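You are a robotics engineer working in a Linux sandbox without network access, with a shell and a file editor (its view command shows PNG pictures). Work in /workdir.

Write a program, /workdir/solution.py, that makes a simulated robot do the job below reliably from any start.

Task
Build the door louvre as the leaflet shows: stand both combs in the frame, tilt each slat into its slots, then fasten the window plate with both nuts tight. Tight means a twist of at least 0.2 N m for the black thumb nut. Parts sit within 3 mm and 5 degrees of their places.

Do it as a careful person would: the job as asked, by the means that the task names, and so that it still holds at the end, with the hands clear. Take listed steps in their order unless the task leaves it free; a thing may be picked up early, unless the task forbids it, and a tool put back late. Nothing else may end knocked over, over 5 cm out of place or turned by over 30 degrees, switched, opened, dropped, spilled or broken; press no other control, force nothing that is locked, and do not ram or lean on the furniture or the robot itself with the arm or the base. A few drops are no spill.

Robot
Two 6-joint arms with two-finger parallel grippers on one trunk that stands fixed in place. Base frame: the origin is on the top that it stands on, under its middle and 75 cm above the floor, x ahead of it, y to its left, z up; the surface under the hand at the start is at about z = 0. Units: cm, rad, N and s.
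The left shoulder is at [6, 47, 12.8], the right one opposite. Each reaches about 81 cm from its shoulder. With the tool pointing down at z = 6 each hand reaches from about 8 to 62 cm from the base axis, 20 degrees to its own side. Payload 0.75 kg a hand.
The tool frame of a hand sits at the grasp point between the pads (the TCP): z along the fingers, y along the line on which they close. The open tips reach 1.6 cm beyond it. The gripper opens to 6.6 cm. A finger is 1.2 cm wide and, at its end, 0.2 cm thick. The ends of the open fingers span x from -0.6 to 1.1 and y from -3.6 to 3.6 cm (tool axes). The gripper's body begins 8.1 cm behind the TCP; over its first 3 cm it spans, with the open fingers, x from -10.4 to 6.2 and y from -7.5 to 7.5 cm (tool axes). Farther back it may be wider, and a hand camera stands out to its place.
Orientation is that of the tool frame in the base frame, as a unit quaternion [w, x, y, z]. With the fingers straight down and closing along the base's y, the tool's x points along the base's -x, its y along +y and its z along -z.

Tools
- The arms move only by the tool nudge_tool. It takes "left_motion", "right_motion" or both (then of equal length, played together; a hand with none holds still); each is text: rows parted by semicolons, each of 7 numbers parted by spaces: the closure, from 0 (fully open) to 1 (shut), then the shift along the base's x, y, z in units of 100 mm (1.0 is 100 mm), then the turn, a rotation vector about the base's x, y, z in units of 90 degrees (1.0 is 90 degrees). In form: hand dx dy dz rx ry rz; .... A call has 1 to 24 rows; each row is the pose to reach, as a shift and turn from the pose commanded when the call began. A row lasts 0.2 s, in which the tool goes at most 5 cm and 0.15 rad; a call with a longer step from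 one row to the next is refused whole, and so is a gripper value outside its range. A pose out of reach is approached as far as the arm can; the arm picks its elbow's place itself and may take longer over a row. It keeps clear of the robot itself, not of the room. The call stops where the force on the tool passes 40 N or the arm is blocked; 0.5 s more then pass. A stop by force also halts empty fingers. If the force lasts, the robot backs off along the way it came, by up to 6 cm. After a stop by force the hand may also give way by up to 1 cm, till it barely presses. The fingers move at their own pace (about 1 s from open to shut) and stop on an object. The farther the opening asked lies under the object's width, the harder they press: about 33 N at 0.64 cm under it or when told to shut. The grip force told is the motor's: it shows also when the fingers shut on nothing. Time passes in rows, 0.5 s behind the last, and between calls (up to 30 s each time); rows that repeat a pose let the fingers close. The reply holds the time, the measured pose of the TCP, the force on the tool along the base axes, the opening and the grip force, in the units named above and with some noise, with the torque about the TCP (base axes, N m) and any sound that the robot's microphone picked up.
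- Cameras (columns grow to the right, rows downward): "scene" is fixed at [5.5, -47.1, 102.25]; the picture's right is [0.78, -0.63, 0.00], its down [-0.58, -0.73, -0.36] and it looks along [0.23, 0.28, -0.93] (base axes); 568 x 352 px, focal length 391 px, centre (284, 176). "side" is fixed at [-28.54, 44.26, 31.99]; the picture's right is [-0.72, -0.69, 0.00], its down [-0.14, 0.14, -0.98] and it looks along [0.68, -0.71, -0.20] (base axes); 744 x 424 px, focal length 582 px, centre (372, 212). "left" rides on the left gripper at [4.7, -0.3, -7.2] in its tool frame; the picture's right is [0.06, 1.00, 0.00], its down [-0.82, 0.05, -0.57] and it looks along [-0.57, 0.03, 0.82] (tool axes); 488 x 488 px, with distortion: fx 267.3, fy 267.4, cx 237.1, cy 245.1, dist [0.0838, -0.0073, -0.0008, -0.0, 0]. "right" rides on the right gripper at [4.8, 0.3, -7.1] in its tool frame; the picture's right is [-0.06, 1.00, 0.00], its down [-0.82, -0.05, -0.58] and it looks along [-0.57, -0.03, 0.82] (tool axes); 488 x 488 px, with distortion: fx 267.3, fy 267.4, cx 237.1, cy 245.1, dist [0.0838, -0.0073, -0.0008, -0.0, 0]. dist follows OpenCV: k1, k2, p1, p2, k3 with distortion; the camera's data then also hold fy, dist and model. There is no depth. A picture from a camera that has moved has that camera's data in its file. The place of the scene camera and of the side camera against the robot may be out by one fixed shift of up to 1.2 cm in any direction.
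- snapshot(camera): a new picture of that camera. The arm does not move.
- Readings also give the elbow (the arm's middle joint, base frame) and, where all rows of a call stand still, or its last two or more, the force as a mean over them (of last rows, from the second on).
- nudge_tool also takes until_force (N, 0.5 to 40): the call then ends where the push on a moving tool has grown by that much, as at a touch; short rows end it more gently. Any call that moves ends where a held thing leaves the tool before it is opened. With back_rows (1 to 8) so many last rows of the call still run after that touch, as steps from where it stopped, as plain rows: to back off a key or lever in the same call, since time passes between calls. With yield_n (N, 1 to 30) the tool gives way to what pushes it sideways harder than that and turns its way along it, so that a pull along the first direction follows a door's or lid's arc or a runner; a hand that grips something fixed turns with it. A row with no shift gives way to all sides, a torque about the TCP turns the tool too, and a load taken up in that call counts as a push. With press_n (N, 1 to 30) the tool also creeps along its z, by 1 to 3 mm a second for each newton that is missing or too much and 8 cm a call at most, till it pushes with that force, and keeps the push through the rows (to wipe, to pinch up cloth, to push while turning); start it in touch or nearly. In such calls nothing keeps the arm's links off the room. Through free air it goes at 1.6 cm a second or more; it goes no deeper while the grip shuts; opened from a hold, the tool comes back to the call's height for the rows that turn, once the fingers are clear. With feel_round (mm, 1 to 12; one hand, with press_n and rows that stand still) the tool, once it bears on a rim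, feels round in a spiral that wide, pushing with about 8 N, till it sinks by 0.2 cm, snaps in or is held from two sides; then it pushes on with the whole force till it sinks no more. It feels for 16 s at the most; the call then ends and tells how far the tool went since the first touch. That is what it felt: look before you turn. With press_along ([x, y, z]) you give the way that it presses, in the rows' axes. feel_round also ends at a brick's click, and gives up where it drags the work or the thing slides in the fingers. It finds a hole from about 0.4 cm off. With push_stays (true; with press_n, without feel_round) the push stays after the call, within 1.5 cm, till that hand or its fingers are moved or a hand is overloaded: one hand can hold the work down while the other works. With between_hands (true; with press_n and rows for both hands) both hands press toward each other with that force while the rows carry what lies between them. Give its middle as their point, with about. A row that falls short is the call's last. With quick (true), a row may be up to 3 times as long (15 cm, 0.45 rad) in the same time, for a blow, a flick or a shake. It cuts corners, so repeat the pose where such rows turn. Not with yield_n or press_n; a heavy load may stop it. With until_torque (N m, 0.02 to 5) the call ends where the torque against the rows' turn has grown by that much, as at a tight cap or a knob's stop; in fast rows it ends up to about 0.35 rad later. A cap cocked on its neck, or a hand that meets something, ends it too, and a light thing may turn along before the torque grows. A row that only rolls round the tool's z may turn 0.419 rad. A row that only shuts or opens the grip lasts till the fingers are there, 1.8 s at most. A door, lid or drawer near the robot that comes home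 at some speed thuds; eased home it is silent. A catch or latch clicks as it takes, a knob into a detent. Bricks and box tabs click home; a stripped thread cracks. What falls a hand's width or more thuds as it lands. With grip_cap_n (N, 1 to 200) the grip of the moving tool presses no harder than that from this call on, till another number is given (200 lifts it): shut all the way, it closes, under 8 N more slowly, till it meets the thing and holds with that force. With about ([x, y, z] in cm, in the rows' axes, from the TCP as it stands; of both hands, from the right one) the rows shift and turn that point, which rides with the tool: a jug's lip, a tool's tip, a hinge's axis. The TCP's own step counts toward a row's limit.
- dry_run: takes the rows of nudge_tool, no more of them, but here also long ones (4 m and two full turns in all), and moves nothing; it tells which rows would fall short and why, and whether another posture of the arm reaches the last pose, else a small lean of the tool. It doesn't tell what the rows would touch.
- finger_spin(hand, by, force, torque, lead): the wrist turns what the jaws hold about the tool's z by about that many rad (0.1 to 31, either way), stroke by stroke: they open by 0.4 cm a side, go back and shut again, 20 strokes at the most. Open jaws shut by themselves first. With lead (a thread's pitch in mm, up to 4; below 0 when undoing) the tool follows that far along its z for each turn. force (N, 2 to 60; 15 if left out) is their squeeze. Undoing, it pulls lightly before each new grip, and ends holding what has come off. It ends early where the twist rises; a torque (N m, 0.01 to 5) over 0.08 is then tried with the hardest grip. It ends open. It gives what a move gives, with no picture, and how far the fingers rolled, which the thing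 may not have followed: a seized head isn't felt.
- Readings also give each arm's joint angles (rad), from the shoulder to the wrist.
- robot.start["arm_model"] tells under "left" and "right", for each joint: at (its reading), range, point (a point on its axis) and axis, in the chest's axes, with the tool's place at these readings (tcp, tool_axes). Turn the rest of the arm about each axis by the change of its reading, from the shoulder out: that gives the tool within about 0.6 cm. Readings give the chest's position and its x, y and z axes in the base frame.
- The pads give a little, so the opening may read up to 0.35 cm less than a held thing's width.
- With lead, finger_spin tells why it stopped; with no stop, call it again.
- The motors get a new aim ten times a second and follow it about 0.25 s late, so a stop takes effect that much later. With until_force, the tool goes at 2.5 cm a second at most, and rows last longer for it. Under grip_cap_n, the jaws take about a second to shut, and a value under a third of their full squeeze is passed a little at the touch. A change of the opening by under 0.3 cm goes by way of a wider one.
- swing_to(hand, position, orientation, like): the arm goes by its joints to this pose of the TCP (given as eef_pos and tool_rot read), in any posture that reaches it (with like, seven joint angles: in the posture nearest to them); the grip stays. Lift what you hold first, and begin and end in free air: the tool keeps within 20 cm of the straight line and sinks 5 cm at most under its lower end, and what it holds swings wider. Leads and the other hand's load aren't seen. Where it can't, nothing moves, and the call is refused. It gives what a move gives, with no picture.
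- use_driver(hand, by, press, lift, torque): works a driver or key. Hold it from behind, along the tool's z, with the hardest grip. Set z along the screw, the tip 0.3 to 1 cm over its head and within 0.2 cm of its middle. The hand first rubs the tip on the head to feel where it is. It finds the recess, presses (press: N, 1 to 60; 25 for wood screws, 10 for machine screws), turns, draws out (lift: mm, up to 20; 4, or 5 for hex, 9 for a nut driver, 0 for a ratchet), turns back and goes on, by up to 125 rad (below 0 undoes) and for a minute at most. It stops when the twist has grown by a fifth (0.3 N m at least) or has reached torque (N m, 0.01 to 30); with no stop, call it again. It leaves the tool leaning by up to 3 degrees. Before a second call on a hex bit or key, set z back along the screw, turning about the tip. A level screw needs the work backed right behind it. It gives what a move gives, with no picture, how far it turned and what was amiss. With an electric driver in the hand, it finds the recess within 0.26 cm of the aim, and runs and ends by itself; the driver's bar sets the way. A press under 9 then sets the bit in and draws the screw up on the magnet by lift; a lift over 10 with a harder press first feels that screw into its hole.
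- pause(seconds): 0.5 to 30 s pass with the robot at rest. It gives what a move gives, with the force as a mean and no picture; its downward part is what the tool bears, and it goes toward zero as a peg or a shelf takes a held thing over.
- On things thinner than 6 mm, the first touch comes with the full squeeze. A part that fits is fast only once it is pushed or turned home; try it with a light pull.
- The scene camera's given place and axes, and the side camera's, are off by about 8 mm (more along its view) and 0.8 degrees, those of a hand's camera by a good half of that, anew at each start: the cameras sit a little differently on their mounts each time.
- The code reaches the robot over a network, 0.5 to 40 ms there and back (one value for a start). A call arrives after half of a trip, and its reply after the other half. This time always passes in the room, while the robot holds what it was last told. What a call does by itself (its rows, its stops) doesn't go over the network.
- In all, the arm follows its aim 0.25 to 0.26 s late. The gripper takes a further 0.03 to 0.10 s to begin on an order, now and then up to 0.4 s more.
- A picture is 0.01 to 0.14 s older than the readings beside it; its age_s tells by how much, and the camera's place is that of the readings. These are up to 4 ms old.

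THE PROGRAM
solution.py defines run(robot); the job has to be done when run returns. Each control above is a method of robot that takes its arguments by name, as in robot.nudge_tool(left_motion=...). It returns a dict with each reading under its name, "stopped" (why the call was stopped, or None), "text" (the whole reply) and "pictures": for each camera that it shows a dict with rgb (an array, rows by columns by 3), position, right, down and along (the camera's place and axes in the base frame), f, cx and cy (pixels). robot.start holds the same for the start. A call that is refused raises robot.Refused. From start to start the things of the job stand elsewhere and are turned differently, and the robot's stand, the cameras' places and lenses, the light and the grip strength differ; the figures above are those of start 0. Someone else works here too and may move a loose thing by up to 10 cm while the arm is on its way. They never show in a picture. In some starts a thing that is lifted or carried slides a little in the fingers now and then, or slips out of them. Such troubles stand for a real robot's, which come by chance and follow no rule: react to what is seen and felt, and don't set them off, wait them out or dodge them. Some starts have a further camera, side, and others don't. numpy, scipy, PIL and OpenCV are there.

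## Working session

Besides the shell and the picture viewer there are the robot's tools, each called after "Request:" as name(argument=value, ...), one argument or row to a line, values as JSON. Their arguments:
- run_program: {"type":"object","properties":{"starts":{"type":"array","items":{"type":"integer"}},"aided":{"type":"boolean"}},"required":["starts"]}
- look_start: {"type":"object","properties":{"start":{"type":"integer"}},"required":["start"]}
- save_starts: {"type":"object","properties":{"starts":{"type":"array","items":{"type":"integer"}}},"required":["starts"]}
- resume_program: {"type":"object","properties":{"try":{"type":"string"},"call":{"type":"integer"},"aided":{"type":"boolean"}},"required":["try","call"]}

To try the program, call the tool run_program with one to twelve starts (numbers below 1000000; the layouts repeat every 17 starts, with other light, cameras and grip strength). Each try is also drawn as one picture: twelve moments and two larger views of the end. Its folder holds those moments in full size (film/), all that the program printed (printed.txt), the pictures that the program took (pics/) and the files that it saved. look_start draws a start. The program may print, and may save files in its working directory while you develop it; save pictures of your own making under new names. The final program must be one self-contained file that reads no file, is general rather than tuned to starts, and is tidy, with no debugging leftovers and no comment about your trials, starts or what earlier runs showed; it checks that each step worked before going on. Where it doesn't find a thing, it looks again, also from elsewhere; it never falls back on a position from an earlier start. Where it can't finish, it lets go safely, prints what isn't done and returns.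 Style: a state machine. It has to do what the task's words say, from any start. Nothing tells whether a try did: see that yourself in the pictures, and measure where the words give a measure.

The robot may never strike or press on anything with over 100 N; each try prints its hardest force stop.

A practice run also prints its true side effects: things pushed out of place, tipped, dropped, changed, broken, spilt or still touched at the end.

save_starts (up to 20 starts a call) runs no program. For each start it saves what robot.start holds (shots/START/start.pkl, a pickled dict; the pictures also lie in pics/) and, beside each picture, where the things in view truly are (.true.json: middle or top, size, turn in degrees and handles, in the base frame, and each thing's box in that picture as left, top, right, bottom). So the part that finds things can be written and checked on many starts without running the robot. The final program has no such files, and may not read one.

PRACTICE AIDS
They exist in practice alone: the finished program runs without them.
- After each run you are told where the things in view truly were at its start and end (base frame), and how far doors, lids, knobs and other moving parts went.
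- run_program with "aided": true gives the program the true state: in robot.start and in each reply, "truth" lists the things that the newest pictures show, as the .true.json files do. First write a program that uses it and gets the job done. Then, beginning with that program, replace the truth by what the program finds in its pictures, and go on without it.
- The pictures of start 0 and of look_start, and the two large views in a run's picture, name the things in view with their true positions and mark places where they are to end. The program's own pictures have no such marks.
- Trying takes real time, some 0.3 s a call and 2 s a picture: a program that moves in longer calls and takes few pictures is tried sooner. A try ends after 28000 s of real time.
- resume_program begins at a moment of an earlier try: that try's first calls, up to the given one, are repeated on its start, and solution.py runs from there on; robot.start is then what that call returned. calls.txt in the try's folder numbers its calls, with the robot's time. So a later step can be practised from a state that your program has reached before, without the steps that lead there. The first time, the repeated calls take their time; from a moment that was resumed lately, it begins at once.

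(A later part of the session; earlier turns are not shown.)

```bash
cd /workdir; cat src/20_vision.py src/30_arm.py
```

```text
# ---------------------------------------------------------------------------------------------
# Fitting shapes to pictures
# ---------------------------------------------------------------------------------------------

class View:
    """A picture with its lens. Bodies are (shape, pose in the camera's frame)."""

    BINS = 8

    def __init__(self, picture):
        self.rgb = np.asarray(picture["rgb"], np.float32)[..., :3]
        self.size = np.array(self.rgb.shape[1::-1])
        self.told = axes(picture["right"], picture["down"], picture["along"], picture["position"])
        self.focal = np.array([picture["f"], picture.get("fy", picture["f"])], float)
        self.centre = np.array([picture["cx"], picture["cy"]], float)
        self.dist = np.array(picture.get("dist", np.zeros(5)), float)
        self.soft = cv2.GaussianBlur(self.rgb, (0, 0), 0.7)
        self.light = float(np.percentile(self.soft[::4, ::4, 1], 85)) / 170
        self.blocked = np.zeros(self.rgb.shape[:2], np.uint8)
        red, green, blue = np.log(cv2.GaussianBlur(self.rgb, (0, 0), 1.0) + 8).transpose(2, 0, 1)
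        self.is_blue = (blue - green > 0.2) & (blue - red > 0.42)
        self.is_green = (green - red > 0.16) & (green - blue > 0.07)
        self.is_yellow = (green - blue > 0.55) & (red - green > 0.05) & (red - green < 0.33)
        self.tint = np.hypot(green - red, blue - green)
        self.nearest = {}

    def project(self, points):
        depth = np.maximum(points[..., 2], 0.05)
        x, y = points[..., 0] / depth, points[..., 1] / depth
        k1, k2, p1, p2, k3 = self.dist
        r = np.minimum(x * x + y * y, 4.0)
        grow = 1 + r * (k1 + r * (k2 + r * k3))
        return np.stack([x * grow + 2 * p1 * x * y + p2 * (r + 2 * x * x),
                         y * grow + p1 * (r + 2 * y * y) + 2 * p2 * x * y], -1) * self.focal + self.centre

    def rays(self, pixels):
        lens = np.array([[self.focal[0], 0, self.centre[0]], [0, self.focal[1], self.centre[1]], [0, 0, 1]])
        flat = cv2.undistortPoints(np.array(pixels, float).reshape(-1, 1, 2), lens, self.dist)
        return np.c_[flat.reshape(-1, 2), np.ones(len(flat))]

    def at(self, image, pixels):
        index = np.clip(np.round(pixels).astype(int), 0, self.size - 1)
        return image[index[..., 1], index[..., 0]]

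    def shows(self, points, margin=3):
        """Which points fall in the picture, clear of the hand's own fingers."""
        pixels = self.project(points)
        inside = ((pixels >= margin) & (pixels < self.size - margin)).all(-1) & (points[..., 2] > 1)
        return inside & (self.at(self.blocked, pixels) == 0)

    def hidden(self, points, bodies):
        hidden = np.zeros(len(points), bool)
        for shape, pose in bodies:
            into = inv(pose)
            hidden |= shape.hides(into[:3, 3], carry(into, points))
        return hidden

    def outline(self, bodies, screens=()):
        """The bodies' visible edges: points, directions, deviations in pixels and body numbers."""
        rows = []
        for number, (shape, pose) in enumerate(bodies):
            points = carry(pose, shape.table[:, :3])
            table = shape.table[self.shows(points)]
            points = carry(pose, table[:, :3])
            along, face, other, twin = (table[:, i:i + 3] @ pose[:3, :3].T for i in (3, 6, 9, 12))
            sight = unit(points)
            front, beside = (sight * face).sum(1) < 1e-6, (sight * other).sum(1) < 0
            keep = (front != beside) | (front & (table[:, 15] > 0))
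            keep &= np.abs((sight * along).sum(1)) < 0.97
            normal = unit(np.cross(sight, along))
            width = np.abs((twin * normal).sum(1)) * self.focal[0] / points[:, 2] * beside
            keep &= front | (width > 2.5) | ~twin.any(1)
            sigma = 0.5 + np.where(width < 3.5, 0.6 * width, 0.5)
            rows.append(np.c_[points, along, sigma, np.full(len(sigma), number),
                              np.full(len(sigma), shape.blue)][keep])
        rows = np.vstack(rows)
        return rows[~self.hidden(rows[:, :3], list(bodies) + list(screens))]

    def linearise(self, rows, pivot):
        """Pixels, edge normals and how the pixels move with a twist in the pivot's frame."""
        points = rows[:, :3]
        pixels = self.project(points)
        slope = np.stack([(self.project(points + 1e-3 * e) - pixels) * 1e3 for e in np.eye(3)], -1)
        along = unit(np.einsum("nij,nj->ni", slope, rows[:, 3:6]))
        slope = slope @ pivot[:3, :3]
        lever = carry(inv(pivot), points)
        motion = np.concatenate([slope, np.cross(lever[:, None], slope)], -1)
        return pixels, np.c_[-along[:, 1], along[:, 0]], motion

    def nearest_edges(self, blue):
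        """For each edge direction and pixel, the nearest edge pixel of that direction."""
        if blue not in self.nearest:
            logs = np.log(cv2.GaussianBlur(self.rgb, (0, 0), 1.0) + 30 * self.light)
            gx, gy = (cv2.Sobel(logs, cv2.CV_32F, *order) * 125 for order in ((1, 0), (0, 1)))
            found = cv2.Canny(gx.astype(np.int16), gy.astype(np.int16), 25, 50, L2gradient=True) > 0
            near_blue = cv2.dilate(self.is_blue.astype(np.uint8), np.ones((5, 5), np.uint8)) > 0
            found &= (self.blocked == 0) & (near_blue | (not blue))
            angle = 0.5 * np.arctan2((2 * gx * gy).sum(2), (gx * gx - gy * gy).sum(2))
            maps = []
            for k in range(self.BINS):
                edges = found & (np.abs(np.sin(angle - k * np.pi / self.BINS)) < 0.36)
                edges[0, 0] = True
                label = cv2.distanceTransformWithLabels((~edges).astype(np.uint8), cv2.DIST_L2, 3,
                                                        labelType=cv2.DIST_LABEL_PIXEL)[1]
                maps.append(np.argwhere(edges)[:, ::-1].astype(np.int16)[label - 1])
            self.nearest[blue] = np.array(maps)
        return self.nearest[blue]

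    def search(self, rows, pivot, cov, tries):
        """Pulls many guesses onto the nearest edges and gives the best distinct twists."""
        rng = np.random.default_rng(0)
        rows = rows[rng.permutation(len(rows))[:260]]
        pixels, normal, motion = self.linearise(rows, pivot)
        across = np.einsum("ni,nij->nj", normal, motion)
        bins = np.round(np.arctan2(normal[:, 1], normal[:, 0]) * self.BINS / np.pi).astype(int) % self.BINS
        kinds = [(self.nearest_edges(blue), rows[:, 8] == blue) for blue in (False, True)
                 if (rows[:, 8] == blue).any()]
        guess = rng.standard_normal((tries, 6)) @ np.linalg.cholesky(cov).T * 1.2
        guess[0] = 0
        prior = np.linalg.inv(cov)
        for reach in (14, 10, 7, 5, 4, 3, 2.5, 2, 2):
            now = pixels + np.einsum("nij,tj->tni", motion, guess)
            index = np.clip(np.round(now).astype(int), 0, self.size - 1)
            miss = np.zeros_like(now)
            for maps, mine in kinds:
                miss[:, mine] = maps[bins[mine], index[:, mine, 1], index[:, mine, 0]] - now[:, mine]
            near = 1 / (1 + (miss ** 2).sum(2) / reach ** 2) ** 2
            weight = near / (4 * reach ** 2)
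            normal_eq = (weight[:, :, None] * across).transpose(0, 2, 1) @ across + prior
            pull = (weight * (miss * normal).sum(2)) @ across - guess @ prior
            guess = guess + np.linalg.solve(normal_eq, pull[..., None])[..., 0]
        score = near.mean(1) - 0.004 * ((guess @ prior) * guess).sum(1)
        best = []
        for i in np.argsort(-score):
            if len(best) == 3 or score[i] < score.max() - 0.12:
                break
            if all(np.abs(across @ (guess[i] - other)).max() > 4 for other in best):
                best.append(guess[i])
        return best

    def edge_offsets(self, pixels, normal, reach):
        """How far along each normal the nearest clear edge lies; NaN where there is none."""
        steps = np.arange(-reach - 1.5, reach + 1.6, 0.5)
        profile = 0
        for side in (-1.0, 0.0, 1.0):
            grid = (pixels + side * normal[:, ::-1] * (1, -1))[:, None] + steps[:, None] * normal[:, None]
            grid = grid.astype(np.float32)
            profile = profile + cv2.remap(self.soft, grid[..., 0], grid[..., 1], cv2.INTER_LINEAR,
                                          borderMode=cv2.BORDER_REPLICATE) / 3
        slope = np.linalg.norm(profile[:, 4:] - profile[:, :-4], axis=2)
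        contrast = slope / (profile[:, 2:-2].mean(2) + 40 * self.light)
        left, mid, right = slope[:, :-2], slope[:, 1:-1], slope[:, 2:]
        peak = (mid >= left) & (mid > right) & (contrast[:, 1:-1] > 0.09)
        offset = steps[3:-3] + 0.25 * (left - right) / np.minimum(left - 2 * mid + right, -1e-6)
        merit = np.where(peak, np.sqrt(np.minimum(contrast[:, 1:-1], 0.6)) / (1 + (offset / reach) ** 2 * 3), 0)
        pick = np.arange(len(pixels)), merit.argmax(1)
        return np.where(merit[pick] > 0, offset[pick], np.nan)

    def refine(self, bodies, screens, pivot, cov, six):
        """Sub-pixel fit from a close guess."""
        prior = np.linalg.inv(cov)
        fit = Fit(pivot, len(bodies))
        for stage, reach in enumerate((4, 3, 2, 2)):
            change = pivot @ twist(six) @ inv(pivot)
            if stage % 2 == 0:
                rows = self.outline([(shape, change @ pose) for shape, pose in bodies], screens)
                if len(rows) < 12:
                    return fit
                back = inv(change)
                points, along = carry(back, rows[:, :3]), rows[:, 3:6] @ back[:3, :3].T
            rows[:, :3], rows[:, 3:6] = carry(change, points), along @ change[:3, :3].T
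            pixels, normal, motion = self.linearise(rows, pivot @ shift(*six[:3]))
            across = np.einsum("ni,nij->nj", normal, motion)
            offset = self.edge_offsets(pixels, normal, reach)
            seen, offset, step = ~np.isnan(offset), np.nan_to_num(offset), np.zeros(6)
            for _ in range(4):
                miss = (offset - across @ step) / (rows[:, 6] * reach * 0.6)
                weight = seen / (1 + miss ** 2) ** 2 / rows[:, 6] ** 2 / 4
                information = (across * weight[:, None]).T @ across
                step = np.linalg.solve(information + prior, across.T @ (weight * offset) - prior @ six)
            six = untwist(moved(twist(six), step))
        good = seen & (np.abs(offset - across @ step) < 0.5 + rows[:, 6])
        owner = rows[:, 7].astype(int)
        fit.six, fit.pose, fit.information = six, pivot @ twist(six), information
        fit.visible = np.bincount(owner, minlength=len(bodies))
        fit.matched = np.bincount(owner, good, minlength=len(bodies))
        fit.share, fit.surprise = good.mean(), float(six @ prior @ six)
        fit.cov = np.linalg.inv(information + prior)
        return fit

    def fit(self, bodies, pivot, cov, screens=(), tries=60):
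        """Moves the bodies as one, by a twist of this covariance in the pivot's frame, onto the edges."""
        rows = self.outline(bodies, screens)
        if len(rows) < 12:
            return Fit(pivot, len(bodies))
        guesses = self.search(rows, pivot, cov, tries) if tries else [np.zeros(6)]
        fits = [self.refine(bodies, screens, pivot, cov, six) for six in guesses]
        return max(fits, key=lambda fit: fit.matched.sum() / max(fit.visible.sum(), 0.7 * len(rows))
                   - 0.003 * fit.surprise)


class Fit:
    """The outcome of a fit: the pivot's new pose, and how many edge points agree with it."""

    def __init__(self, pose, bodies):
        self.pose, self.six = pose, np.zeros(6)
        self.information, self.cov = np.zeros((6, 6)), np.eye(6)
        self.visible, self.matched = np.zeros(bodies), np.zeros(bodies)
        self.share, self.surprise = 0.0, 0.0

    def good(self, share=0.55, points=30):
        return self.share >= share and self.matched.sum() >= points



# ---------------------------------------------------------------------------------------------
# The arms
# ---------------------------------------------------------------------------------------------

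class Trouble(Exception):
    """A step did not work; the message says how."""


class Linkage:
    """An arm as its readings describe it. Joints: waist, shoulder, elbow, forearm, wrist, roll."""

    AXES = (EZ, EY, EY, EZ, EY, EZ)
    USED = [0, 1, 3, 4, 5, 6]

    def __init__(self, start, side):
        model = start["arm_model"][side]
        at, point, self.range = (np.array(model[key])[self.USED] for key in ("at", "point", "range"))
        way = np.sign(model["axis"][0][2])
        self.sense = np.array([way, 1, 1, way, 1, way])
        self.shoulder = point[1] + EZ * start["chest position"][2]
        self.upper = (point[2] - point[1]) @ (turn(EZ * way * at[0]) @ turn(EY * at[1]))[:3, :3]
        self.fore = np.linalg.norm(point[4] - point[2])
        self.hand = np.linalg.norm(model["tcp"] - point[4])
        self.links = [shift(*self.shoulder), shift(), shift(*self.upper), shift(z=self.fore), shift(), shift()]

    def frames(self, joints):
        frames, pose = [], np.eye(4)
        for link, axis, angle in zip(self.links, self.AXES, joints):
            pose = pose @ link @ turn(axis * angle)
            frames.append(pose)
        return frames + [pose @ shift(z=self.hand)]

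    def forward(self, joints):
        return self.frames(joints)[-1]

    def backward(self, pose):
        x, y, z = pose[:3, 3] - self.hand * pose[:3, 2] - self.shoulder
        upper, tilt = np.linalg.norm(self.upper), np.arctan2(self.upper[0], self.upper[2])
        bend = np.arccos(np.clip((x * x + y * y + z * z - upper ** 2 - self.fore ** 2)
                                 / (2 * upper * self.fore), -1, 1))
        line = np.arctan2(np.hypot(x, y), z) - np.arctan2(self.fore * np.sin(bend), upper + self.fore * np.cos(bend))
        waist = np.arctan2(y, x)
        wrist = (turn(EZ * waist) @ turn(EY * (line + bend))).T @ pose
        return np.array([waist, line - tilt, bend + tilt, np.arctan2(wrist[1, 2], wrist[0, 2]),
                         np.arccos(np.clip(wrist[2, 2], -1, 1)), np.arctan2(wrist[2, 1], -wrist[2, 0])])

    def margin(self, joints):
        """How far the joints are from their stops, a stretched elbow and a straight wrist."""
        low, high = self.range.T
        return min((joints - low).min(), (high - joints).min(), joints[2] - 0.5, joints[4] - 0.3)

    def weights(self, joints):
        """About what the arm's own weight loads each joint with, in N m."""
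        frames = self.frames(joints)
        elbow, wrist, tool = (frames[i][:3, 3] for i in (2, 4, 6))
        masses = [(0.8, (self.shoulder + elbow) / 2, 1), (0.7, (elbow + wrist) / 2, 2), (0.9, (wrist + tool) / 2, 5)]
        loads = np.zeros(6)
        for j, (frame, axis) in enumerate(zip(frames, self.AXES)):
            x, y, _ = sum(mass * (place - frame[:3, 3]) for mass, place, last in masses if last >= j)
            loads[j] = 0.098 * (frame[:3, :3] @ axis) @ (-y, x, 0)
        return loads


class Calibration:
    """A Kalman filter for what the readings miss: joint zeros, sag, the arm's place, the camera's mount."""

    ZEROS, SAG, PLACE, MOUNT = slice(0, 6), slice(6, 12), slice(12, 18), slice(18, 24)
    PIVOT = shift(35, -15, 0)

    def __init__(self, linkage, mount):
        self.linkage, self.nominal_mount = linkage, mount
        self.state = np.zeros(24)
        self.cov = np.diag(np.r_[0.01, 0.012, 0.012, 0.03, 0.03, 0.06, 0, 0.001, 0.003, 0.006, 0.006, 0,
                                 1.6, 1.6, 0.4, 0.01, 0.01, 0.015, 0.4, 0.4, 0.4, 0.007, 0.007, 0.007] ** 2)

    def place(self, state):
        return self.PIVOT @ twist(state[self.PLACE]) @ inv(self.PIVOT)

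    def mount(self, state=None):
        return self.nominal_mount @ twist((self.state if state is None else state)[self.MOUNT])

    def tool(self, joints, state=None, loads=None):
        state = self.state if state is None else state
        loads = self.linkage.weights(joints) if loads is None else loads
        return self.place(state) @ self.linkage.forward(joints + state[self.ZEROS] + state[self.SAG] * loads)

    def joints(self, tool):
        true = self.linkage.backward(inv(self.place(self.state)) @ tool)
        return true - self.state[self.ZEROS] - self.state[self.SAG] * self.linkage.weights(true)

    def camera_model(self, joints):
        loads = self.linkage.weights(joints)
        return lambda state: self.tool(joints, state, loads) @ self.mount(state)

    @staticmethod
    def slopes(model, state):
        into = inv(model(state))
        changes = np.array([into @ model(state + 1e-5 * step) for step in np.eye(len(state))])
        return np.c_[changes[:, :3, 3], changes[:, 2, 1], changes[:, 0, 2], changes[:, 1, 0]].T / 1e-5

    def doubt(self, model):
        """The covariance of the pose that the model gives, in that pose's frame."""
        slopes = self.slopes(model, self.state)
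        return slopes @ self.cov @ slopes.T

    def learn(self, model, seen, noise):
        state = self.state
        for _ in range(2):
            slopes = self.slopes(model, state)
            gain = self.cov @ slopes.T @ np.linalg.inv(slopes @ self.cov @ slopes.T + noise)
            state = self.state + gain @ (untwist(inv(model(state)) @ seen) + slopes @ (state - self.state))
        self.state, self.cov = state, self.cov - gain @ slopes @ self.cov


class Friction:
    """A Kalman filter for how far each joint's command has to lead it, moving up or down."""

    def __init__(self):
        self.state = np.r_[np.zeros(7), np.full(4, -0.003), 0, 0.005, 0.012, 0.009, 0.0035, 0.0035, 0.005]
        self.cov = np.diag(np.repeat([0.004, 0.002, 0.002], 6) ** 2)

    @staticmethod
    def terms(loads, way):
        return np.c_[np.eye(6), np.diag(loads), np.diag(way)]

    def lead(self, loads, way):
        return self.terms(loads, way) @ self.state

    def way(self, loads, lead):
        """Where each joint stands in its dead band, from -1 to 1."""
        return np.clip((lead - self.lead(loads, np.zeros(6))) / np.maximum(self.state[12:], 0.002), -1, 1)

    def learn(self, loads, way, lead, travel, noise):
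        self.cov[:6, :6] += np.eye(6) * (0.0007 + 0.002 * min(travel, 1.0)) ** 2
        pushed = np.abs(way) == 1
        terms = self.terms(loads, way)[pushed]
        gain = self.cov @ terms.T @ np.linalg.inv(terms @ self.cov @ terms.T + noise[np.ix_(pushed, pushed)])
        self.state = self.state + gain @ (lead[pushed] - terms @ self.state)
        self.cov = self.cov - gain @ terms @ self.cov


class Arm:
    """One arm. Its poses are true ones, in the kit's world; load is the part that it holds."""

    OPEN = 6.6
    DEAD = np.array([0.001, 0.001, 0.001, 0.003, 0.002, 0.004])

    def __init__(self, start, side):
        self.side, self.linkage, self.friction, self.load = side, Linkage(start, side), Friction(), None
        self.read(start)
        self.command, self.opening, self.aim = self.told, self.OPEN, self.joints
        self.calibration = Calibration(self.linkage, inv(self.told) @ View(start["pictures"][side]).told)

    def read(self, reply):
        w, x, y, z = reply[self.side + "_tool_rot"]
        self.told = shift(*reply[self.side + "_eef_pos"]) @ turn(Rotation.from_quat([x, y, z, w]).as_rotvec())
        self.joints = self.linkage.backward(self.told)
        self.width, self.squeeze = reply[self.side + "_gripper_width"], reply[self.side + "_grasp_force"]
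        self.force = np.array(reply[self.side + "_force"])

    @property
    def pose(self):
        return self.calibration.tool(self.joints)

    @property
    def camera(self):
        return self.pose @ self.calibration.mount()

    def margin(self, *poses):
        return min(self.linkage.margin(self.calibration.joints(pose)) for pose in poses)

    def miss(self, pose):
        """How far the fingertips are from where this pose would put them."""
        return carry(self.pose, TIP) - carry(pose, TIP)

    def points(self):
        """Points on the hand and its load, in the tool's frame."""
        load = [carry(self.load.grip, self.load.shape.table[::12, :3])] if self.load else []
        return np.vstack([hand_points(self.width), *load])

    def path(self):
        return Path(self)

    def commands(self, path):
        """The poses to command so that the joints, in spite of their friction, follow the path."""
        way = self.friction.way(self.linkage.weights(self.joints), self.linkage.backward(self.command) - self.joints)
        anchor, pushed, rows = self.joints, np.zeros(6), []
        for joints, opening in path:
            moving = np.abs(joints - anchor) > np.where((joints - anchor) * pushed > 0, 0, self.DEAD)
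            way = np.where(moving, np.sign(joints - anchor), way)
            anchor, pushed = np.where(moving, joints, anchor), np.where(moving, way, pushed)
            lead = self.friction.lead(self.linkage.weights(anchor), way)
            rows.append((self.linkage.forward(anchor + lead), opening, pushed, joints))
        return rows

    def learn_friction(self, pushed, travel):
        """The tool's aim scatters in its turn about the TCP, which is no friction and is weighed less."""
        turns = np.array([self.linkage.backward(self.told @ turn(0.004 * axis)) - self.joints for axis in np.eye(3)])
        lead = self.linkage.backward(self.command) - self.joints
        self.friction.learn(self.linkage.weights(self.joints), pushed, lead, travel,
                            turns.T @ turns + np.eye(6) * 0.0012 ** 2)


class Path(list):
    """An arm's rows of (joints, opening), built up from where it was last aimed."""

    def __init__(self, arm):
        super().__init__()
        self.arm, self.joints, self.opening = arm, arm.aim, arm.opening

    @property
    def end(self):
        return self.arm.calibration.tool(self.joints)

    def add(self, joints):
        self.joints = joints
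        self.append((joints, self.opening))
        return self

    def to(self, pose):
        return self.add(self.arm.calibration.joints(pose))

    def swing(self, pose, terrain):
        """Goes there by the joints, easing in and out, and higher where something is in the way."""
        calibration, parts = self.arm.calibration, np.linspace(0, 1, 21)
        poses = [calibration.tool(self.joints + (calibration.joints(pose) - self.joints) * part) for part in parts]
        lack = np.maximum(2.0 - terrain.clearance(np.array([carry(p, self.arm.points()) for p in poses])), 0)
        lack = np.maximum(lack - lack[0] * (1 - parts) ** 4 - lack[-1] * parts ** 4, 0)[1:-1, None]
        tents = np.minimum(parts / parts[1:-1, None], (1 - parts) / (1 - parts[1:-1, None]))
        poses = [shift(z=rise) @ p for rise, p in zip((lack * np.sin(tents * np.pi / 2)).max(0), poses)]
        steps = np.linalg.norm(np.array([gap(a, b) for a, b in zip(poses, poses[1:])]).reshape(-1, 2, 3), axis=2)
        rows = np.r_[0, np.cumsum((steps / (4.3, 0.138)).max(1) + 1e-6)]
        speeds = np.r_[0.5, np.ones(max(int(np.ceil(rows[-1])) - 1, 0)), 0.5]
        joints = np.array([calibration.joints(p) for p in poses])
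        for row in np.cumsum(speeds) / speeds.sum() * rows[-1]:
            self.add(np.array([np.interp(row, rows, angles) for angles in joints.T]))
        return self

    def line(self, pose, step=1.5):
        """Goes there straight, by rows of this length."""
        start = self.end
        six = gap(start, pose)
        count = int(np.ceil(max(np.linalg.norm(six[:3]) / step, np.linalg.norm(six[3:]) / 0.13, 0.01) - 0.005))
        for part in np.arange(1, count + 1) / count:
            self.to(moved(start, six * part))
        return self

    def by(self, vector, step=1.5):
        return self.line(shift(*vector) @ self.end, step)

    def back(self, distance, step=1.5):
        return self.line(self.end @ shift(z=-distance), step)

    def wait(self, rows=1):
        for _ in range(rows):
            self.add(self.joints)
        return self

    def fingers(self, opening):
        """Sets the opening from the next row on."""
        self.opening = min(opening, self.arm.OPEN)
        return self


class Body:
    """Both arms: plays their paths and keeps track of what was commanded."""

    def __init__(self, robot):
        self.robot = robot
        self.left, self.right = self.arms = [Arm(robot.start, side) for side in ("left", "right")]

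    def other(self, arm):
        return self.left if arm is self.right else self.right

    def take(self, reply):
        for arm in self.arms:
            arm.read(reply)
        return reply

    def anchor(self, arm):
        """Gives the arm a known command again, after a call that moved it by itself."""
        loads = arm.linkage.weights(arm.joints)
        joints = arm.joints + arm.friction.lead(loads, np.zeros(6))
        arm.command = arm.linkage.forward(joints)
        x, y, z, w = Rotation.from_matrix(arm.command[:3, :3]).as_quat()
        self.take(self.robot.swing_to(hand=arm.side, position=arm.command[:3, 3].tolist(), orientation=[w, x, y, z],
                                      like=np.insert(joints * arm.linkage.sense, 2, 0.0).tolist()))
        arm.aim = arm.joints

    def play(self, *paths, **options):
        """Plays the paths together; gives the joints' last ways, or None if the robot stopped."""
        rows = {path.arm: self.within_limits(path.arm, path.arm.commands(path)) for path in paths if path}
        count = max(map(len, rows.values()), default=0)
        for first in range(0, count, 24):
            chunks = {arm: [mine[min(i, len(mine) - 1)] for i in range(first, min(first + 24, count))]
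                      for arm, mine in rows.items()}
            motions = {arm.side + "_motion": ";".join(self.row(arm, *row[:2]) for row in chunk)
                       for arm, chunk in chunks.items()}
            stopped = self.take(self.robot.nudge_tool(**motions, **options))["stopped"]
            for arm, chunk in chunks.items():
                arm.command, arm.opening, _, arm.aim = chunk[-1]
                if stopped:
                    arm.command, arm.aim = arm.told, arm.joints
            if stopped:
                return None
        return {arm: mine[-1][2] for arm, mine in rows.items()}

    def move(self, *paths):
        """Plays paths through free air."""
        before = {arm: arm.joints for arm in self.arms}
        ways = self.play(*self.staggered(*paths) if len(paths) == 2 else paths)
        if ways is None:
            raise Trouble("a move was stopped")
        for arm, pushed in ways.items():
            if np.linalg.norm(arm.miss(arm.calibration.tool(arm.aim))) > 2.0:
                arm.aim = arm.joints
                raise Trouble("the %s hand fell short" % arm.side)
            arm.learn_friction(pushed, np.abs(arm.joints - before[arm]).max())

    def push(self, path, **options):
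        """Plays a path that may meet something; gives how far the fingertips are from its end."""
        self.play(path, **options)
        path.arm.aim = path.arm.joints
        return path.arm.miss(path.end)

    def approach(self, path, pose, way, within):
        """Comes to the pose along the way, and once more while the fingertips are not within reach of it."""
        for _ in range(3):
            self.move(path.line(shift(*-way) @ pose).line(pose, 0.5))
            if np.linalg.norm(path.arm.miss(pose)) < within:
                break
            path = path.arm.path()

    def grip(self, arm, opening, **options):
        """Moves the fingers alone and waits for them."""
        arm.opening = min(opening, arm.OPEN)
        row = self.row(arm, arm.command, arm.opening)
        if self.take(self.robot.nudge_tool(**{arm.side + "_motion": row}, **options))["stopped"]:
            arm.command = arm.told
        arm.aim = arm.joints

    @staticmethod
    def staggered(first, second):
        """Lets one of two paths wait as long as it takes for the hands to keep apart."""
        clouds = [[carry(path.arm.calibration.tool(joints), path.arm.points())
                   for joints in [path.arm.aim] + [row[0] for row in path]] for path in (first, second)]
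        apart = np.array([[cdist(a, b).min() for b in clouds[1]] for a in clouds[0]])
        time = np.arange(len(first) + len(second) + 1)

        def merit(delay):
            rows = np.clip(time + min(delay, 0), 0, len(first)), np.clip(time - max(delay, 0), 0, len(second))
            return np.minimum(apart[rows], 5).min() - 0.01 * max(len(first) - min(delay, 0), len(second) + max(delay, 0))

        delay = max(range(-len(second), len(first) + 1), key=merit)
        late = second if delay > 0 else first
        late[:0] = [(late.arm.aim, late.arm.opening)] * abs(delay)
        return first, second

    @staticmethod
    def within_limits(arm, rows):
        """Splits the rows that are longer than the robot takes."""
        out, last = [], arm.command
        for pose, *rest in rows:
            six = gap(last, pose)
            count = int(max(np.linalg.norm(six[:3]) / 4.9, np.linalg.norm(six[3:]) / 0.148)) + 1
            out += [(moved(last, six * (i + 1) / count), *rest) for i in range(count)]
            last = pose
        return out

    @staticmethod
    def row(arm, pose, opening):
        six = gap(arm.command, pose) / np.repeat([10, np.pi / 2], 3)
        return " ".join("%.6f" % value for value in (1 - opening / arm.OPEN, *six))
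```

```bash
cd /workdir; cat src/40_bench.py src/50_grips.py
```

```text
# ---------------------------------------------------------------------------------------------
# What lies where
# ---------------------------------------------------------------------------------------------

class Part:
    """A thing on the bench. While an arm holds it, grip is its pose in that tool's frame."""

    def __init__(self, shape, place=None):
        self.shape, self.place = shape, place
        self.holder, self.grip, self.fitted = None, None, False

    @property
    def pose(self):
        return self.holder.pose @ self.grip if self.holder else self.place

    @pose.setter
    def pose(self, pose):
        self.place, self.grip = pose, inv(self.holder.pose) @ pose if self.holder else None

    def give_to(self, arm):
        pose = self.pose
        if self.holder:
            self.holder.load = None
        if arm:
            arm.load = self
        self.holder = arm
        self.pose = pose


def kit_parts(board):
    rests = ([(BOARD, shift()), (FRAME, FRAME_REST), (PLATE, PLATE_REST)]
             + [(COMB, rest) for rest in COMB_RESTS] + [(SLAT, rest) for rest in SLAT_RESTS])
    return [Part(shape, board @ rest) for shape, rest in rests]


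def find_board(view):
    """The kitting board's pose in a fixed camera's picture, from its green and the blue combs; or None."""
    cell, into = 0.5, inv(view.told)
    ground = np.stack(np.meshgrid(np.arange(-10, 90, cell), np.arange(-90, 70, cell), [2.0]), -1)[:, :, 0]
    points = carry(into, ground)
    green, blue = ((view.at(mask, view.project(points)) & view.shows(points)).astype(np.float32)
                   for mask in (view.is_green, view.is_blue))
    patch = np.stack(np.meshgrid(*[np.arange(-45, 45.1, cell)] * 2, [0.0]), -1)[:, :, 0]

    def covers(pose, half):
        return (np.abs(carry(inv(pose), patch)[..., :2]) < half).all(-1).astype(np.float32)

    guesses = []
    for yaw in range(0, 360, 3):
        combs = sum(covers(rz(yaw) @ rest, np.add(COMB_HALF, 0.5)) for rest in COMB_RESTS)
        score = (cv2.filter2D(green, -1, covers(rz(yaw), BOARD_HALF), borderType=cv2.BORDER_CONSTANT)
                 + cv2.filter2D(blue, -1, 3 * combs, borderType=cv2.BORDER_CONSTANT))
        guesses.append((score.max(), yaw, *ground.reshape(-1, 3)[score.argmax(), :2]))
    _, yaw, x, y = max(guesses)
    board = into @ shift(x, y) @ rz(yaw)
    for cov, tries in ((spread(1.2, (0.8, 0.8, 2)), 400), (spread(0.3, 0.4), 20)):
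        fit = view.fit([(part.shape, part.pose) for part in kit_parts(board)], board, cov, tries=tries)
        board = fit.pose
    board = view.told @ board
    return shift(*board[:2, 3]) @ turn(EZ * np.arctan2(board[1, 0], board[0, 0])) if fit.good(0.45, 400) else None


class Bench:
    """The parts, and the looks that keep them and the arms' calibration up to date."""

    def __init__(self, robot, body):
        self.robot, self.body, self.parts = robot, body, []

    def lay_out(self, board):
        self.parts = kit_parts(board) + [Part(NUT), Part(NUT)]
        self.board, self.frame = self.parts[:2]

    def picture(self, camera):
        return View(self.robot.snapshot(camera=camera)["pictures"][camera])

    def known(self, *besides):
        return [part for part in self.parts if part.pose is not None and part not in besides]

    def terrain(self, *besides, spare=1.5):
        return Terrain([(part.shape, part.pose) for part in self.known(*besides) if not part.holder], spare)

    @staticmethod
    def bodies(view, parts):
        return [(part.shape, inv(view.camera) @ part.pose) for part in parts]

    def learn_mount(self, arm, view):
        """Finds the camera's place on the hand from where the fingers show."""
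        calibration = arm.calibration
        mount = calibration.mount()
        fit = view.fit([(finger_edges(arm.width), inv(mount))], np.eye(4), spread(0.4, 0.35), tries=120)
        if fit.good(0.85):
            calibration.learn(calibration.mount, mount @ inv(fit.pose), fit.cov + spread(0.05, 0.1))
        return fit.good(0.85)

    def look(self, arm, view=None):
        """Takes a picture with the hand's camera and calibrates the arm on the parts that lie still."""
        view = view or self.picture(arm.side)
        view.camera = arm.camera
        for hand in self.body.arms:
            block_fingers(view, inv(hand.pose) @ view.camera, hand.width)
        model = arm.calibration.camera_model(arm.joints)
        doubt = arm.calibration.doubt(model)
        still = [part for part in self.known() if not part.holder]
        tries = int(np.clip(200 * np.sqrt(np.trace(doubt[:3, :3])), 20, 600))
        fit = view.fit(self.bodies(view, still), np.eye(4), doubt + spread(0.12, 0.25),
                       self.bodies(view, self.known(*still)), tries)
        view.kit, view.calibrated = fit, fit.good(0.6, 120)
        if view.calibrated:
            arm.calibration.learn(model, view.camera @ inv(fit.pose), fit.cov + spread(0.025, 0.05))
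            view.camera = arm.camera
        return view

    def measure(self, view, part, cov, guess=None, tries=40):
        """Fits one part near a guess, with this covariance in its own frame; the fit's pose is in the world."""
        pose = inv(view.camera) @ (part.pose if guess is None else guess)
        fit = view.fit([(part.shape, pose)], pose, cov, self.bodies(view, self.known(part)), tries)
        fit.pose = view.camera @ fit.pose
        return fit

    def update(self, view, part, cov, share=0.7, points=25):
        """Moves the part to where the picture shows it; tells whether it does."""
        fit = self.measure(view, part, cov)
        if fit.good(share, points):
            part.pose = fit.pose
        return fit.good(share, points)


# ---------------------------------------------------------------------------------------------
# Grips: poses of the tool in a part's frame
# ---------------------------------------------------------------------------------------------

def edge_grip(at, depth, lean=0.0):
    """From the part's +z side, closing across its y, with the fingertips this far past its middle plane."""
    return shift(at) @ ry(lean) @ shift(z=-depth) @ DOWN @ shift(*-TIP)


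def pinch(at, height, lean):
    """From the part's +y side, closing on its faces."""
    return shift(at, height) @ rz(lean) @ axes(-EX, -EZ, -EY) @ shift(*-TIP)


class Blade:
    """How a comb or a slat is handled.

    It is picked by its edges, held on edge by the left hand and pinched by the right one, which
    slides it down its own y into its seat. The grips hold for any of its flips. Entry is how far
    from the seat it first meets the frame or the combs, short how far from it the fingers let go.
    """

    def __init__(self, name, width, thickness, flips, picks, hold, pinched, entry, short, sway):
        self.name, self.width, self.thickness, self.flips = name, width, thickness, flips
        self.picks, self.hold, self.pinched = picks, hold, pinched
        self.entry, self.short, self.sway = entry, short, sway


HALF_TURNS = [shift(), ry(180), rx(180), rz(180)]
BLADES = {COMB: Blade("comb", 4.4, 0.3, HALF_TURNS[:2], (0.05, -2.1, -4.25), 4.35, pinch(0, 0.2, 0), 4.4, -0.15, 0.25),
          SLAT: Blade("slat", 3.6, 0.2, HALF_TURNS, (-1.0, -3.0), 3.0, pinch(-1.7, 0.95, 15), 3.7, 0.25, 0.0)}
ALIKE = {COMB: HALF_TURNS[:1], SLAT: HALF_TURNS, PLATE: HALF_TURNS}
```

```bash
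cd /workdir; cat src/60_job.py src/90_run.py; cat dev/dbg.py dev/build.py
```

```text
# ---------------------------------------------------------------------------------------------
# The job
# ---------------------------------------------------------------------------------------------

class Job:
    """The state machine. Each state does one thing, checks it and returns the next state."""

    def __init__(self, robot):
        self.robot, self.body = robot, Body(robot)
        self.left, self.right = self.body.arms
        self.bench = Bench(robot, self.body)
        self.steps = ([(COMB, seat) for seat in COMB_SEATS] + [(SLAT, seat) for seat in SLAT_SEATS]
                      + [(PLATE, PLATE_SEAT)] + [(NUT, seat) for seat in NUT_SEATS])
        self.part, self.seat, self.setbacks = None, None, 0

    # Moves ---------------------------------------------------------------------------------

    def swing(self, path, pose):
        return path.swing(pose, self.bench.terrain())

    def aside(self, arm, point):
        """The path that takes an arm clear of work at this point."""
        y = max(20, point[1] + 26) if arm is self.left else min(-30, point[1] - 26)
        return self.swing(arm.path().fingers(arm.OPEN), shift(27, y, 18) @ DOWN)

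    def go(self, arm, pose):
        """Takes one arm to the pose and the other out of its way."""
        self.body.move(self.swing(arm.path(), pose), self.aside(self.body.other(arm), pose[:3, 3]))

    def squeeze(self, arm, width):
        self.body.grip(arm, 0)
        if not self.holds(arm, width):
            raise Trouble("the fingers did not close on the part")

    @staticmethod
    def holds(arm, width):
        return max(width - 0.45, 0.03) < arm.width < width + 0.2

    # States: getting ready -----------------------------------------------------------------

    def survey(self):
        """Finds the board and calibrates both arms on a round of looks at it."""
        bench, pictures = self.bench, self.robot.start["pictures"]
        board = find_board(View(pictures["scene"]))
        bench.lay_out(board)
        mounted = {}
        for arm in self.body.arms:
            view = View(pictures[arm.side])
            mounted[arm] = bench.learn_mount(arm, view)
            bench.look(arm, view)
            self.body.anchor(arm)
        for poses in ((shift(-6, 32, 12), shift(0, -2, 14) @ rx(-30)),
                      (shift(-9, 25, 14) @ rx(-45), shift(-2, -6, 14) @ rx(35)),
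                      (shift(-6, 36, 14) @ rz(-40), shift(0, 0, 14) @ rz(-90))):
            self.body.move(*(self.swing(arm.path(), board @ pose @ DOWN) for arm, pose in zip(self.body.arms, poses)))
            for arm in self.body.arms:
                view = bench.picture(arm.side)
                mounted[arm] = mounted[arm] or bench.learn_mount(arm, view)
                bench.look(arm, view)
        return self.choose

    def choose(self):
        """Takes up the leaflet's next step, with the nearest part that suits it."""
        if not self.steps:
            return None
        shape, seat = self.steps[0]
        self.seat = self.bench.frame.pose @ seat
        loose = [part for part in self.bench.parts if part.shape is shape and not part.fitted]
        self.part = min(loose, key=lambda part: np.inf if part.pose is None
                        else np.linalg.norm(gap(part.pose, self.seat)[:3]))
        return self.pick

    def done(self):
        self.part.fitted, self.setbacks = True, 0
        self.steps.pop(0)
        return self.choose

    # States: combs and slats ---------------------------------------------------------------

    def edge_picks(self, blade):
        """The ways to take a blade by its edges, as (cost, arm, pose)."""
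        terrain = self.bench.terrain(self.part, spare=0.2)
        for arm, flip in itertools.product(self.body.arms, blade.flips):
            face = self.part.pose @ flip @ (rx(180) if arm is self.left else shift())
            places = (blade.hold,) if arm is self.left else blade.picks
            for at, lean in itertools.product(places, (0, 12, -12, 24, -24)) if face[2, 2] > 0 else ():
                lowest = terrain.clearance(carry(face @ edge_grip(at, 0, lean), hand_points(blade.width + 1.2)))
                depth = min(1.0, lowest + 0.1)
                pose = face @ edge_grip(at, depth, lean)
                margin = arm.margin(pose, pose @ shift(z=-6))
                if lowest > 0 and margin > 0:
                    cost = ((arm is self.right) * 0.5 + abs(lean) / 60 + 0.1 * places.index(at) - depth
                            - 4 * min(margin, 0.2) - 0.05 * margin - 0.1 * (pose[0, 0] < 0))
                    yield cost, arm, pose

    def best(self, options):
        option = min(options, key=lambda option: option[0], default=None)
        if option is None:
            raise Trouble("no hand can take the part as it lies")
        return option[1:]

    def pick(self):
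        part, blade = self.part, BLADES[self.part.shape]
        arm, pose = self.best(self.edge_picks(blade))
        arm.opening = arm.OPEN
        self.go(arm, pose @ shift(z=-6))
        before = part.pose
        if not self.bench.update(self.bench.look(arm), part, spread((0.3, 0.3, 0.03), (0.3, 0.3, 3))):
            raise Trouble("the part is not where it was")
        pose = part.pose @ inv(before) @ pose
        self.body.push(arm.path().fingers(blade.width + 1.2).line(pose @ shift(z=-2.5)).line(pose, 1.0))
        self.squeeze(arm, blade.width)
        part.give_to(arm)
        self.body.move(arm.path().by(2 * EZ, 1.0).by(4 * EZ, 2.0))
        return self.relay if arm is self.right else self.hand_over

    def flip_for(self, nominal):
        """The flip of the held blade in which its grip is most like the nominal one."""
        return max(BLADES[self.part.shape].flips, key=lambda flip: np.trace((self.part.grip @ flip @ nominal)[:3, :3]))

    def station(self, flip, *grips):
        """Where between the hands to hold the part on edge, for the right and the left hand to have these grips."""
        terrain, options = self.bench.terrain(spare=0.5), []
        for x, y, z, yaw in itertools.product((24, 27, 30), (-15, -12, -9), (13.5, 15.5), (0, -12, 12, -24, 24)):
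            pose = shift(x, y, z) @ rz(yaw) @ rx(90)
            tools = [(arm, pose @ grip) for arm, grip in grips]
            margin = min(arm.margin(tool, tool @ shift(z=-6)) for arm, tool in tools)
            room = min(terrain.clearance(carry(tool, hand_points(5))) for _, tool in tools)
            options.append((-min(margin, 0.3) - 0.2 * min(room, 1.0) + 0.002 * abs(yaw)
                            + 0.004 * np.linalg.norm(pose[:3, 3] - (27, -12, 13.5)), pose @ inv(flip)))
        return self.best(options)[0]

    def pass_on(self, taker, flip, grip, width, *later):
        """The other hand takes the held blade with this grip."""
        part, giver = self.part, self.part.holder
        place = self.station(flip, (giver, inv(part.grip @ flip)), (taker, grip), *later)
        self.body.move(self.swing(giver.path(), place @ inv(part.grip)),
                       self.swing(taker.path().fingers(width + 1.8), place @ flip @ grip @ shift(z=-6.5)))
        if not self.bench.update(self.bench.look(giver), part, spread((0.3, 0.1, 0.3), (4, 4, 2))):
            raise Trouble("the part does not show in the fingers")
        self.bench.update(self.bench.look(taker), part, spread(0.1, 0.5))
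        pose = part.pose @ flip @ grip
        self.body.approach(taker.path().line(pose @ shift(z=-3), 2.0), pose, pose[:3, 2], 0.25)
        self.squeeze(taker, width)
        part.give_to(taker)
        self.body.grip(giver, giver.width + 1.7)
        self.body.move(giver.path().back(2.5, 1.25).fingers(giver.OPEN).back(3 if giver is self.left else 6, 2.0))

    def relay(self):
        blade = BLADES[self.part.shape]
        self.pass_on(self.left, self.flip_for(DOWN), rx(180) @ edge_grip(blade.hold, 1.0), blade.width,
                     (self.right, blade.pinched))
        return self.hand_over

    def hand_over(self):
        blade = BLADES[self.part.shape]
        self.pass_on(self.right, self.flip_for(rz(180)), blade.pinched, blade.thickness)
        return self.gauge

    def level_in_pinch(self):
        """Between the pads a blade can only lie in their middle plane."""
        grip = self.part.grip
        normal = EY * np.sign(grip[1, 2])
        self.part.grip = axes(grip[:3, 0] * (1, 0, 1), grip[:3, 1] * (1, 0, 1), normal, grip[:3, 3] * (1, 0, 1))

    def gauge(self):
        """The left camera measures how the blade sits in the pinch."""
        if not self.bench.update(self.bench.look(self.left), self.part, spread(0.3, 2)):
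            raise Trouble("the part does not show in the fingers")
        self.level_in_pinch()
        return self.insert

    def insert(self):
        part, blade, arm, body = self.part, BLADES[self.part.shape], self.right, self.body
        seat = max((self.seat @ flip for flip in ALIKE[part.shape]),
                   key=lambda seat: arm.margin(seat @ inv(part.grip)))
        way, across = -self.seat[:3, 1], self.seat[:3, 2]

        def tool(out, aside=0.0):
            return shift(*(across * aside - way * out)) @ seat @ inv(part.grip)

        body.move(self.swing(arm.path(), tool(blade.entry + 4)).line(tool(blade.entry + 1.3)),
                  self.aside(self.left, self.seat[:3, 3] + 15 * EY))
        self.bench.update(self.bench.look(arm), part, spread((0.02, 0.02, 0.06), (0.2, 0.4, 0.1)), 0.5, 15)
        body.approach(arm.path(), tool(blade.entry + 0.3), way, 0.15)
        sway = min(blade.sway + 0.15 * self.setbacks, 0.35)
        path = arm.path()
        for row in range(1, 13) if sway else (4, 8, 12):
            path.to(tool(blade.entry + 0.3 - 0.13 * row, sway * min(row / 6, 1) * np.sin(row * np.pi / 3)))
        short = blade.short + (0.55 if part.shape is SLAT and len(self.steps) == SLOTS + 3 else 0)
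        if body.push(path) @ way < -0.5 or body.push(arm.path().line(tool(short), 0.5), until_force=14) @ way < -0.45:
            raise Trouble("the part did not slide in")
        part.give_to(None)
        body.grip(arm, blade.thickness + 0.55)
        part.pose = seat
        body.push(arm.path().by(-3.5 * way, 1.0).by(-2 * way, 2.0))
        return self.check

    def check(self):
        """Looks whether the part is in its seat."""
        part, arm = self.part, self.right
        arm.opening = arm.OPEN
        y = self.seat[1, 3] - (4 if part.shape is SLAT else 0)
        self.body.move(self.swing(arm.path(), shift(self.bench.frame.pose[0, 3] - 4, y, 14) @ DOWN))
        fit = self.bench.measure(self.bench.look(arm), part, spread((0.15, 0.4, 0.05), (1, 1, 2)))
        if not fit.good(0.6, 25) or np.linalg.norm(fit.six[:3]) > 0.25:
            raise Trouble("the part is not in its seat")
        return self.done

    def run(self, state):
        while state:
            state = state()


def run(robot):
    job = Job(robot)
    job.run(job.survey)
import pickle,time,io,base64,traceback,zlib
np.set_printoptions(linewidth=200,suppress=True,precision=2)
D=np.array([1,1,1,57.3,57.3,57.3])
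class Spy:
    def __init__(s,robot,n=0): s.r=robot; s.n=n; s.start=robot.start; s.Refused=robot.Refused; s.truth=robot.start.get('truth'); s.clock=0; s.t0=time.time(); s.last=robot.start
    def __getattr__(s,name):
        def call(**kw):
            s.n+=1
            try: r=getattr(s.r,name)(**kw)
            except s.Refused as e: print('  REFUSED',s.n,name,str(e)[:300]); raise
            if r.get('truth'): s.truth=r['truth']
            s.clock=r.get('clock',s.clock); s.last=r
            extra=[l for l in r.get('text','').split('\n') if l and not l.startswith(('clock','left_','right_','chest','left j','right j','stops so')) ]
            if name!='snapshot' and (extra or r.get('stopped')): print('  SAYS',s.n,name,' | '.join(extra)[:600],'| stopped=',str(r.get('stopped'))[:80])
            return r
        return call
def draw(v,bodies,screens=(),sc=2,text=None):
    im=cv2.resize(np.clip(v.rgb[:,:,::-1],0,255).astype(np.uint8),None,fx=sc,fy=sc,interpolation=cv2.INTER_CUBIC)
    rows=v.outline(bodies,screens) if bodies else []
    if len(rows):
        px,n,_=v.linearise(rows,np.eye(4)); off=v.edge_offsets(px,n,2)
        for p,o,r in zip(px,off,rows):
            c=(0,255,0) if abs(o)<.5+r[6] else (0,0,255)
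            cv2.circle(im,tuple(np.round(((p+.5)*sc-.5)*8).astype(int)),7,c,-1,cv2.LINE_AA,3)
    if v.rgb.shape[0]==v.rgb.shape[1]: im=np.ascontiguousarray(im[::-1,::-1])
    if text: cv2.putText(im,text,(5,40),0,.7,(0,255,255),2)
    return im
SHAPES=dict(COMB=COMB,SLAT=SLAT,PLATE=PLATE,NUT=NUT,FRAME=FRAME,BOARD=BOARD)
CLASSES={c.__name__:c for c in list(globals().values()) if isinstance(c,type) and c.__module__==__name__}
def freeze(obj,robot):
    class P(pickle.Pickler):
        def persistent_id(s,o):
            if o is robot: return 'robot'
            if isinstance(o,type) and CLASSES.get(o.__name__) is o: return 'c:'+o.__name__
            if isinstance(o,Shape): return [k for k,v in SHAPES.items() if v is o][0]
    f=io.BytesIO(); P(f,2).dump(obj); return f.getvalue()
def thaw(data,robot):
    class U(pickle.Unpickler):
        def persistent_load(s,k): return robot if k=='robot' else CLASSES[k[2:]] if k[:2]=='c:' else SHAPES[k]
    return U(io.BytesIO(data)).load()
G={}
def wrap(cls,name):
    def deco(f):
        old=getattr(cls,name); setattr(cls,name,lambda s,*a,**k:f(old,s,*a,**k))
    return deco
def st(tag,a,goal):
    r=G['r']; print('%4d %5.1f %-5s %s'%(r.n,r.clock,tag,a.side[0]),gap(goal@shift(*TIP),a.pose@shift(*TIP))*D,'F',a.force,'w',a.width)
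@wrap(Body,'move')
def _(old,s,*paths):
    try: old(s,*paths)
    finally:
        for p in paths: st('move',p.arm,p.end)
@wrap(Body,'push')
def _(old,s,p,**k): r=old(s,p,**k); st('push',p.arm,p.end); return r
@wrap(Body,'grip')
def _(old,s,a,o,**k): g=a.pose; old(s,a,o,**k); st('grip',a,g)
@wrap(Bench,'look')
def _(old,s,a,view=None):
    v=old(s,a,view); f=v.kit; v.n=G['r'].n; print('%4d       look  %s %.2f %d'%(v.n,a.side[0],f.share,f.matched.sum()),f.six*D)
    open('v%03d%s.pkl'%(v.n,a.side[0]),'wb').write(freeze(dict(bench=s,camera=v.camera),G['r'])); return v
@wrap(Bench,'measure')
def _(old,s,v,part,cov,*a,**k):
    f=old(s,v,part,cov,*a,**k)
    if not G.get('quiet'):
        print('           meas    %.2f %d'%(f.share,f.matched.sum()),f.six*D)
        B=s.bodies(v,s.known(part))+[(part.shape,inv(v.camera)@f.pose)]
        cv2.imwrite('d%03d.jpg'%G['r'].n,draw(v,B,sc=1.5,text='%d %s'%(G['r'].n,G.get('state',''))))
    return f
def traced(name,old):
    def state(s,*a):
        r=G['r']; G['state']=name; print('== %s call %d t %.0f real %.0f steps left %d'%(name,r.n,r.clock,time.time()-r.t0,len(s.steps)))
        open('s%03d.pkl'%r.n,'wb').write(freeze((s,name),r)) if not a else 0
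        return old(s,*a)
    state.__name__=name; return state
import re as _re
for _n in STATES: setattr(Job,_n,traced(_n,getattr(Job,_n)))
def begin(robot):
    if RESUME:
        r=G['r']=Spy(robot,RESUME[0]); job,name=thaw(zlib.decompress(base64.b64decode(RESUME[1])),r); return job,getattr(job,name)
    r=G['r']=Spy(robot); job=Job(r); return job,job.survey
def run(robot):
    job,state=begin(robot); job.run(state); print('END',G['r'].n,G['r'].clock,time.time()-G['r'].t0)
import glob,sys,re,base64,zlib
s=''.join(open(f).read() for f in sorted(glob.glob('/workdir/src/*.py')))
args=sys.argv[1:]; res=None
for a in list(args):
    if ':' in a:
        t,n=a.split(':'); args.remove(a)
        res=(int(n),base64.b64encode(zlib.compress(open(glob.glob('/workdir/runs/%s*/s%03d.pkl'%(t,int(n)))[0],'rb').read())).decode())
if args:
    states=[m for m in re.findall(r'\n    def (\w+)\(self(?:, trouble)?\)',s[s.index('class Job'):]) if re.search(r'self\.%s\b(?!\()'%m,s) or m=='recover']
    s+='\n\nSTATES=%r\nRESUME=%r\n'%(states,res)
for f in args: s+='\n\n'+open('/workdir/dev/'+f).read()
open('/workdir/solution.py','w').write(s); compile(s,'s','exec'); print(len(s.splitlines()),'lines')
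```

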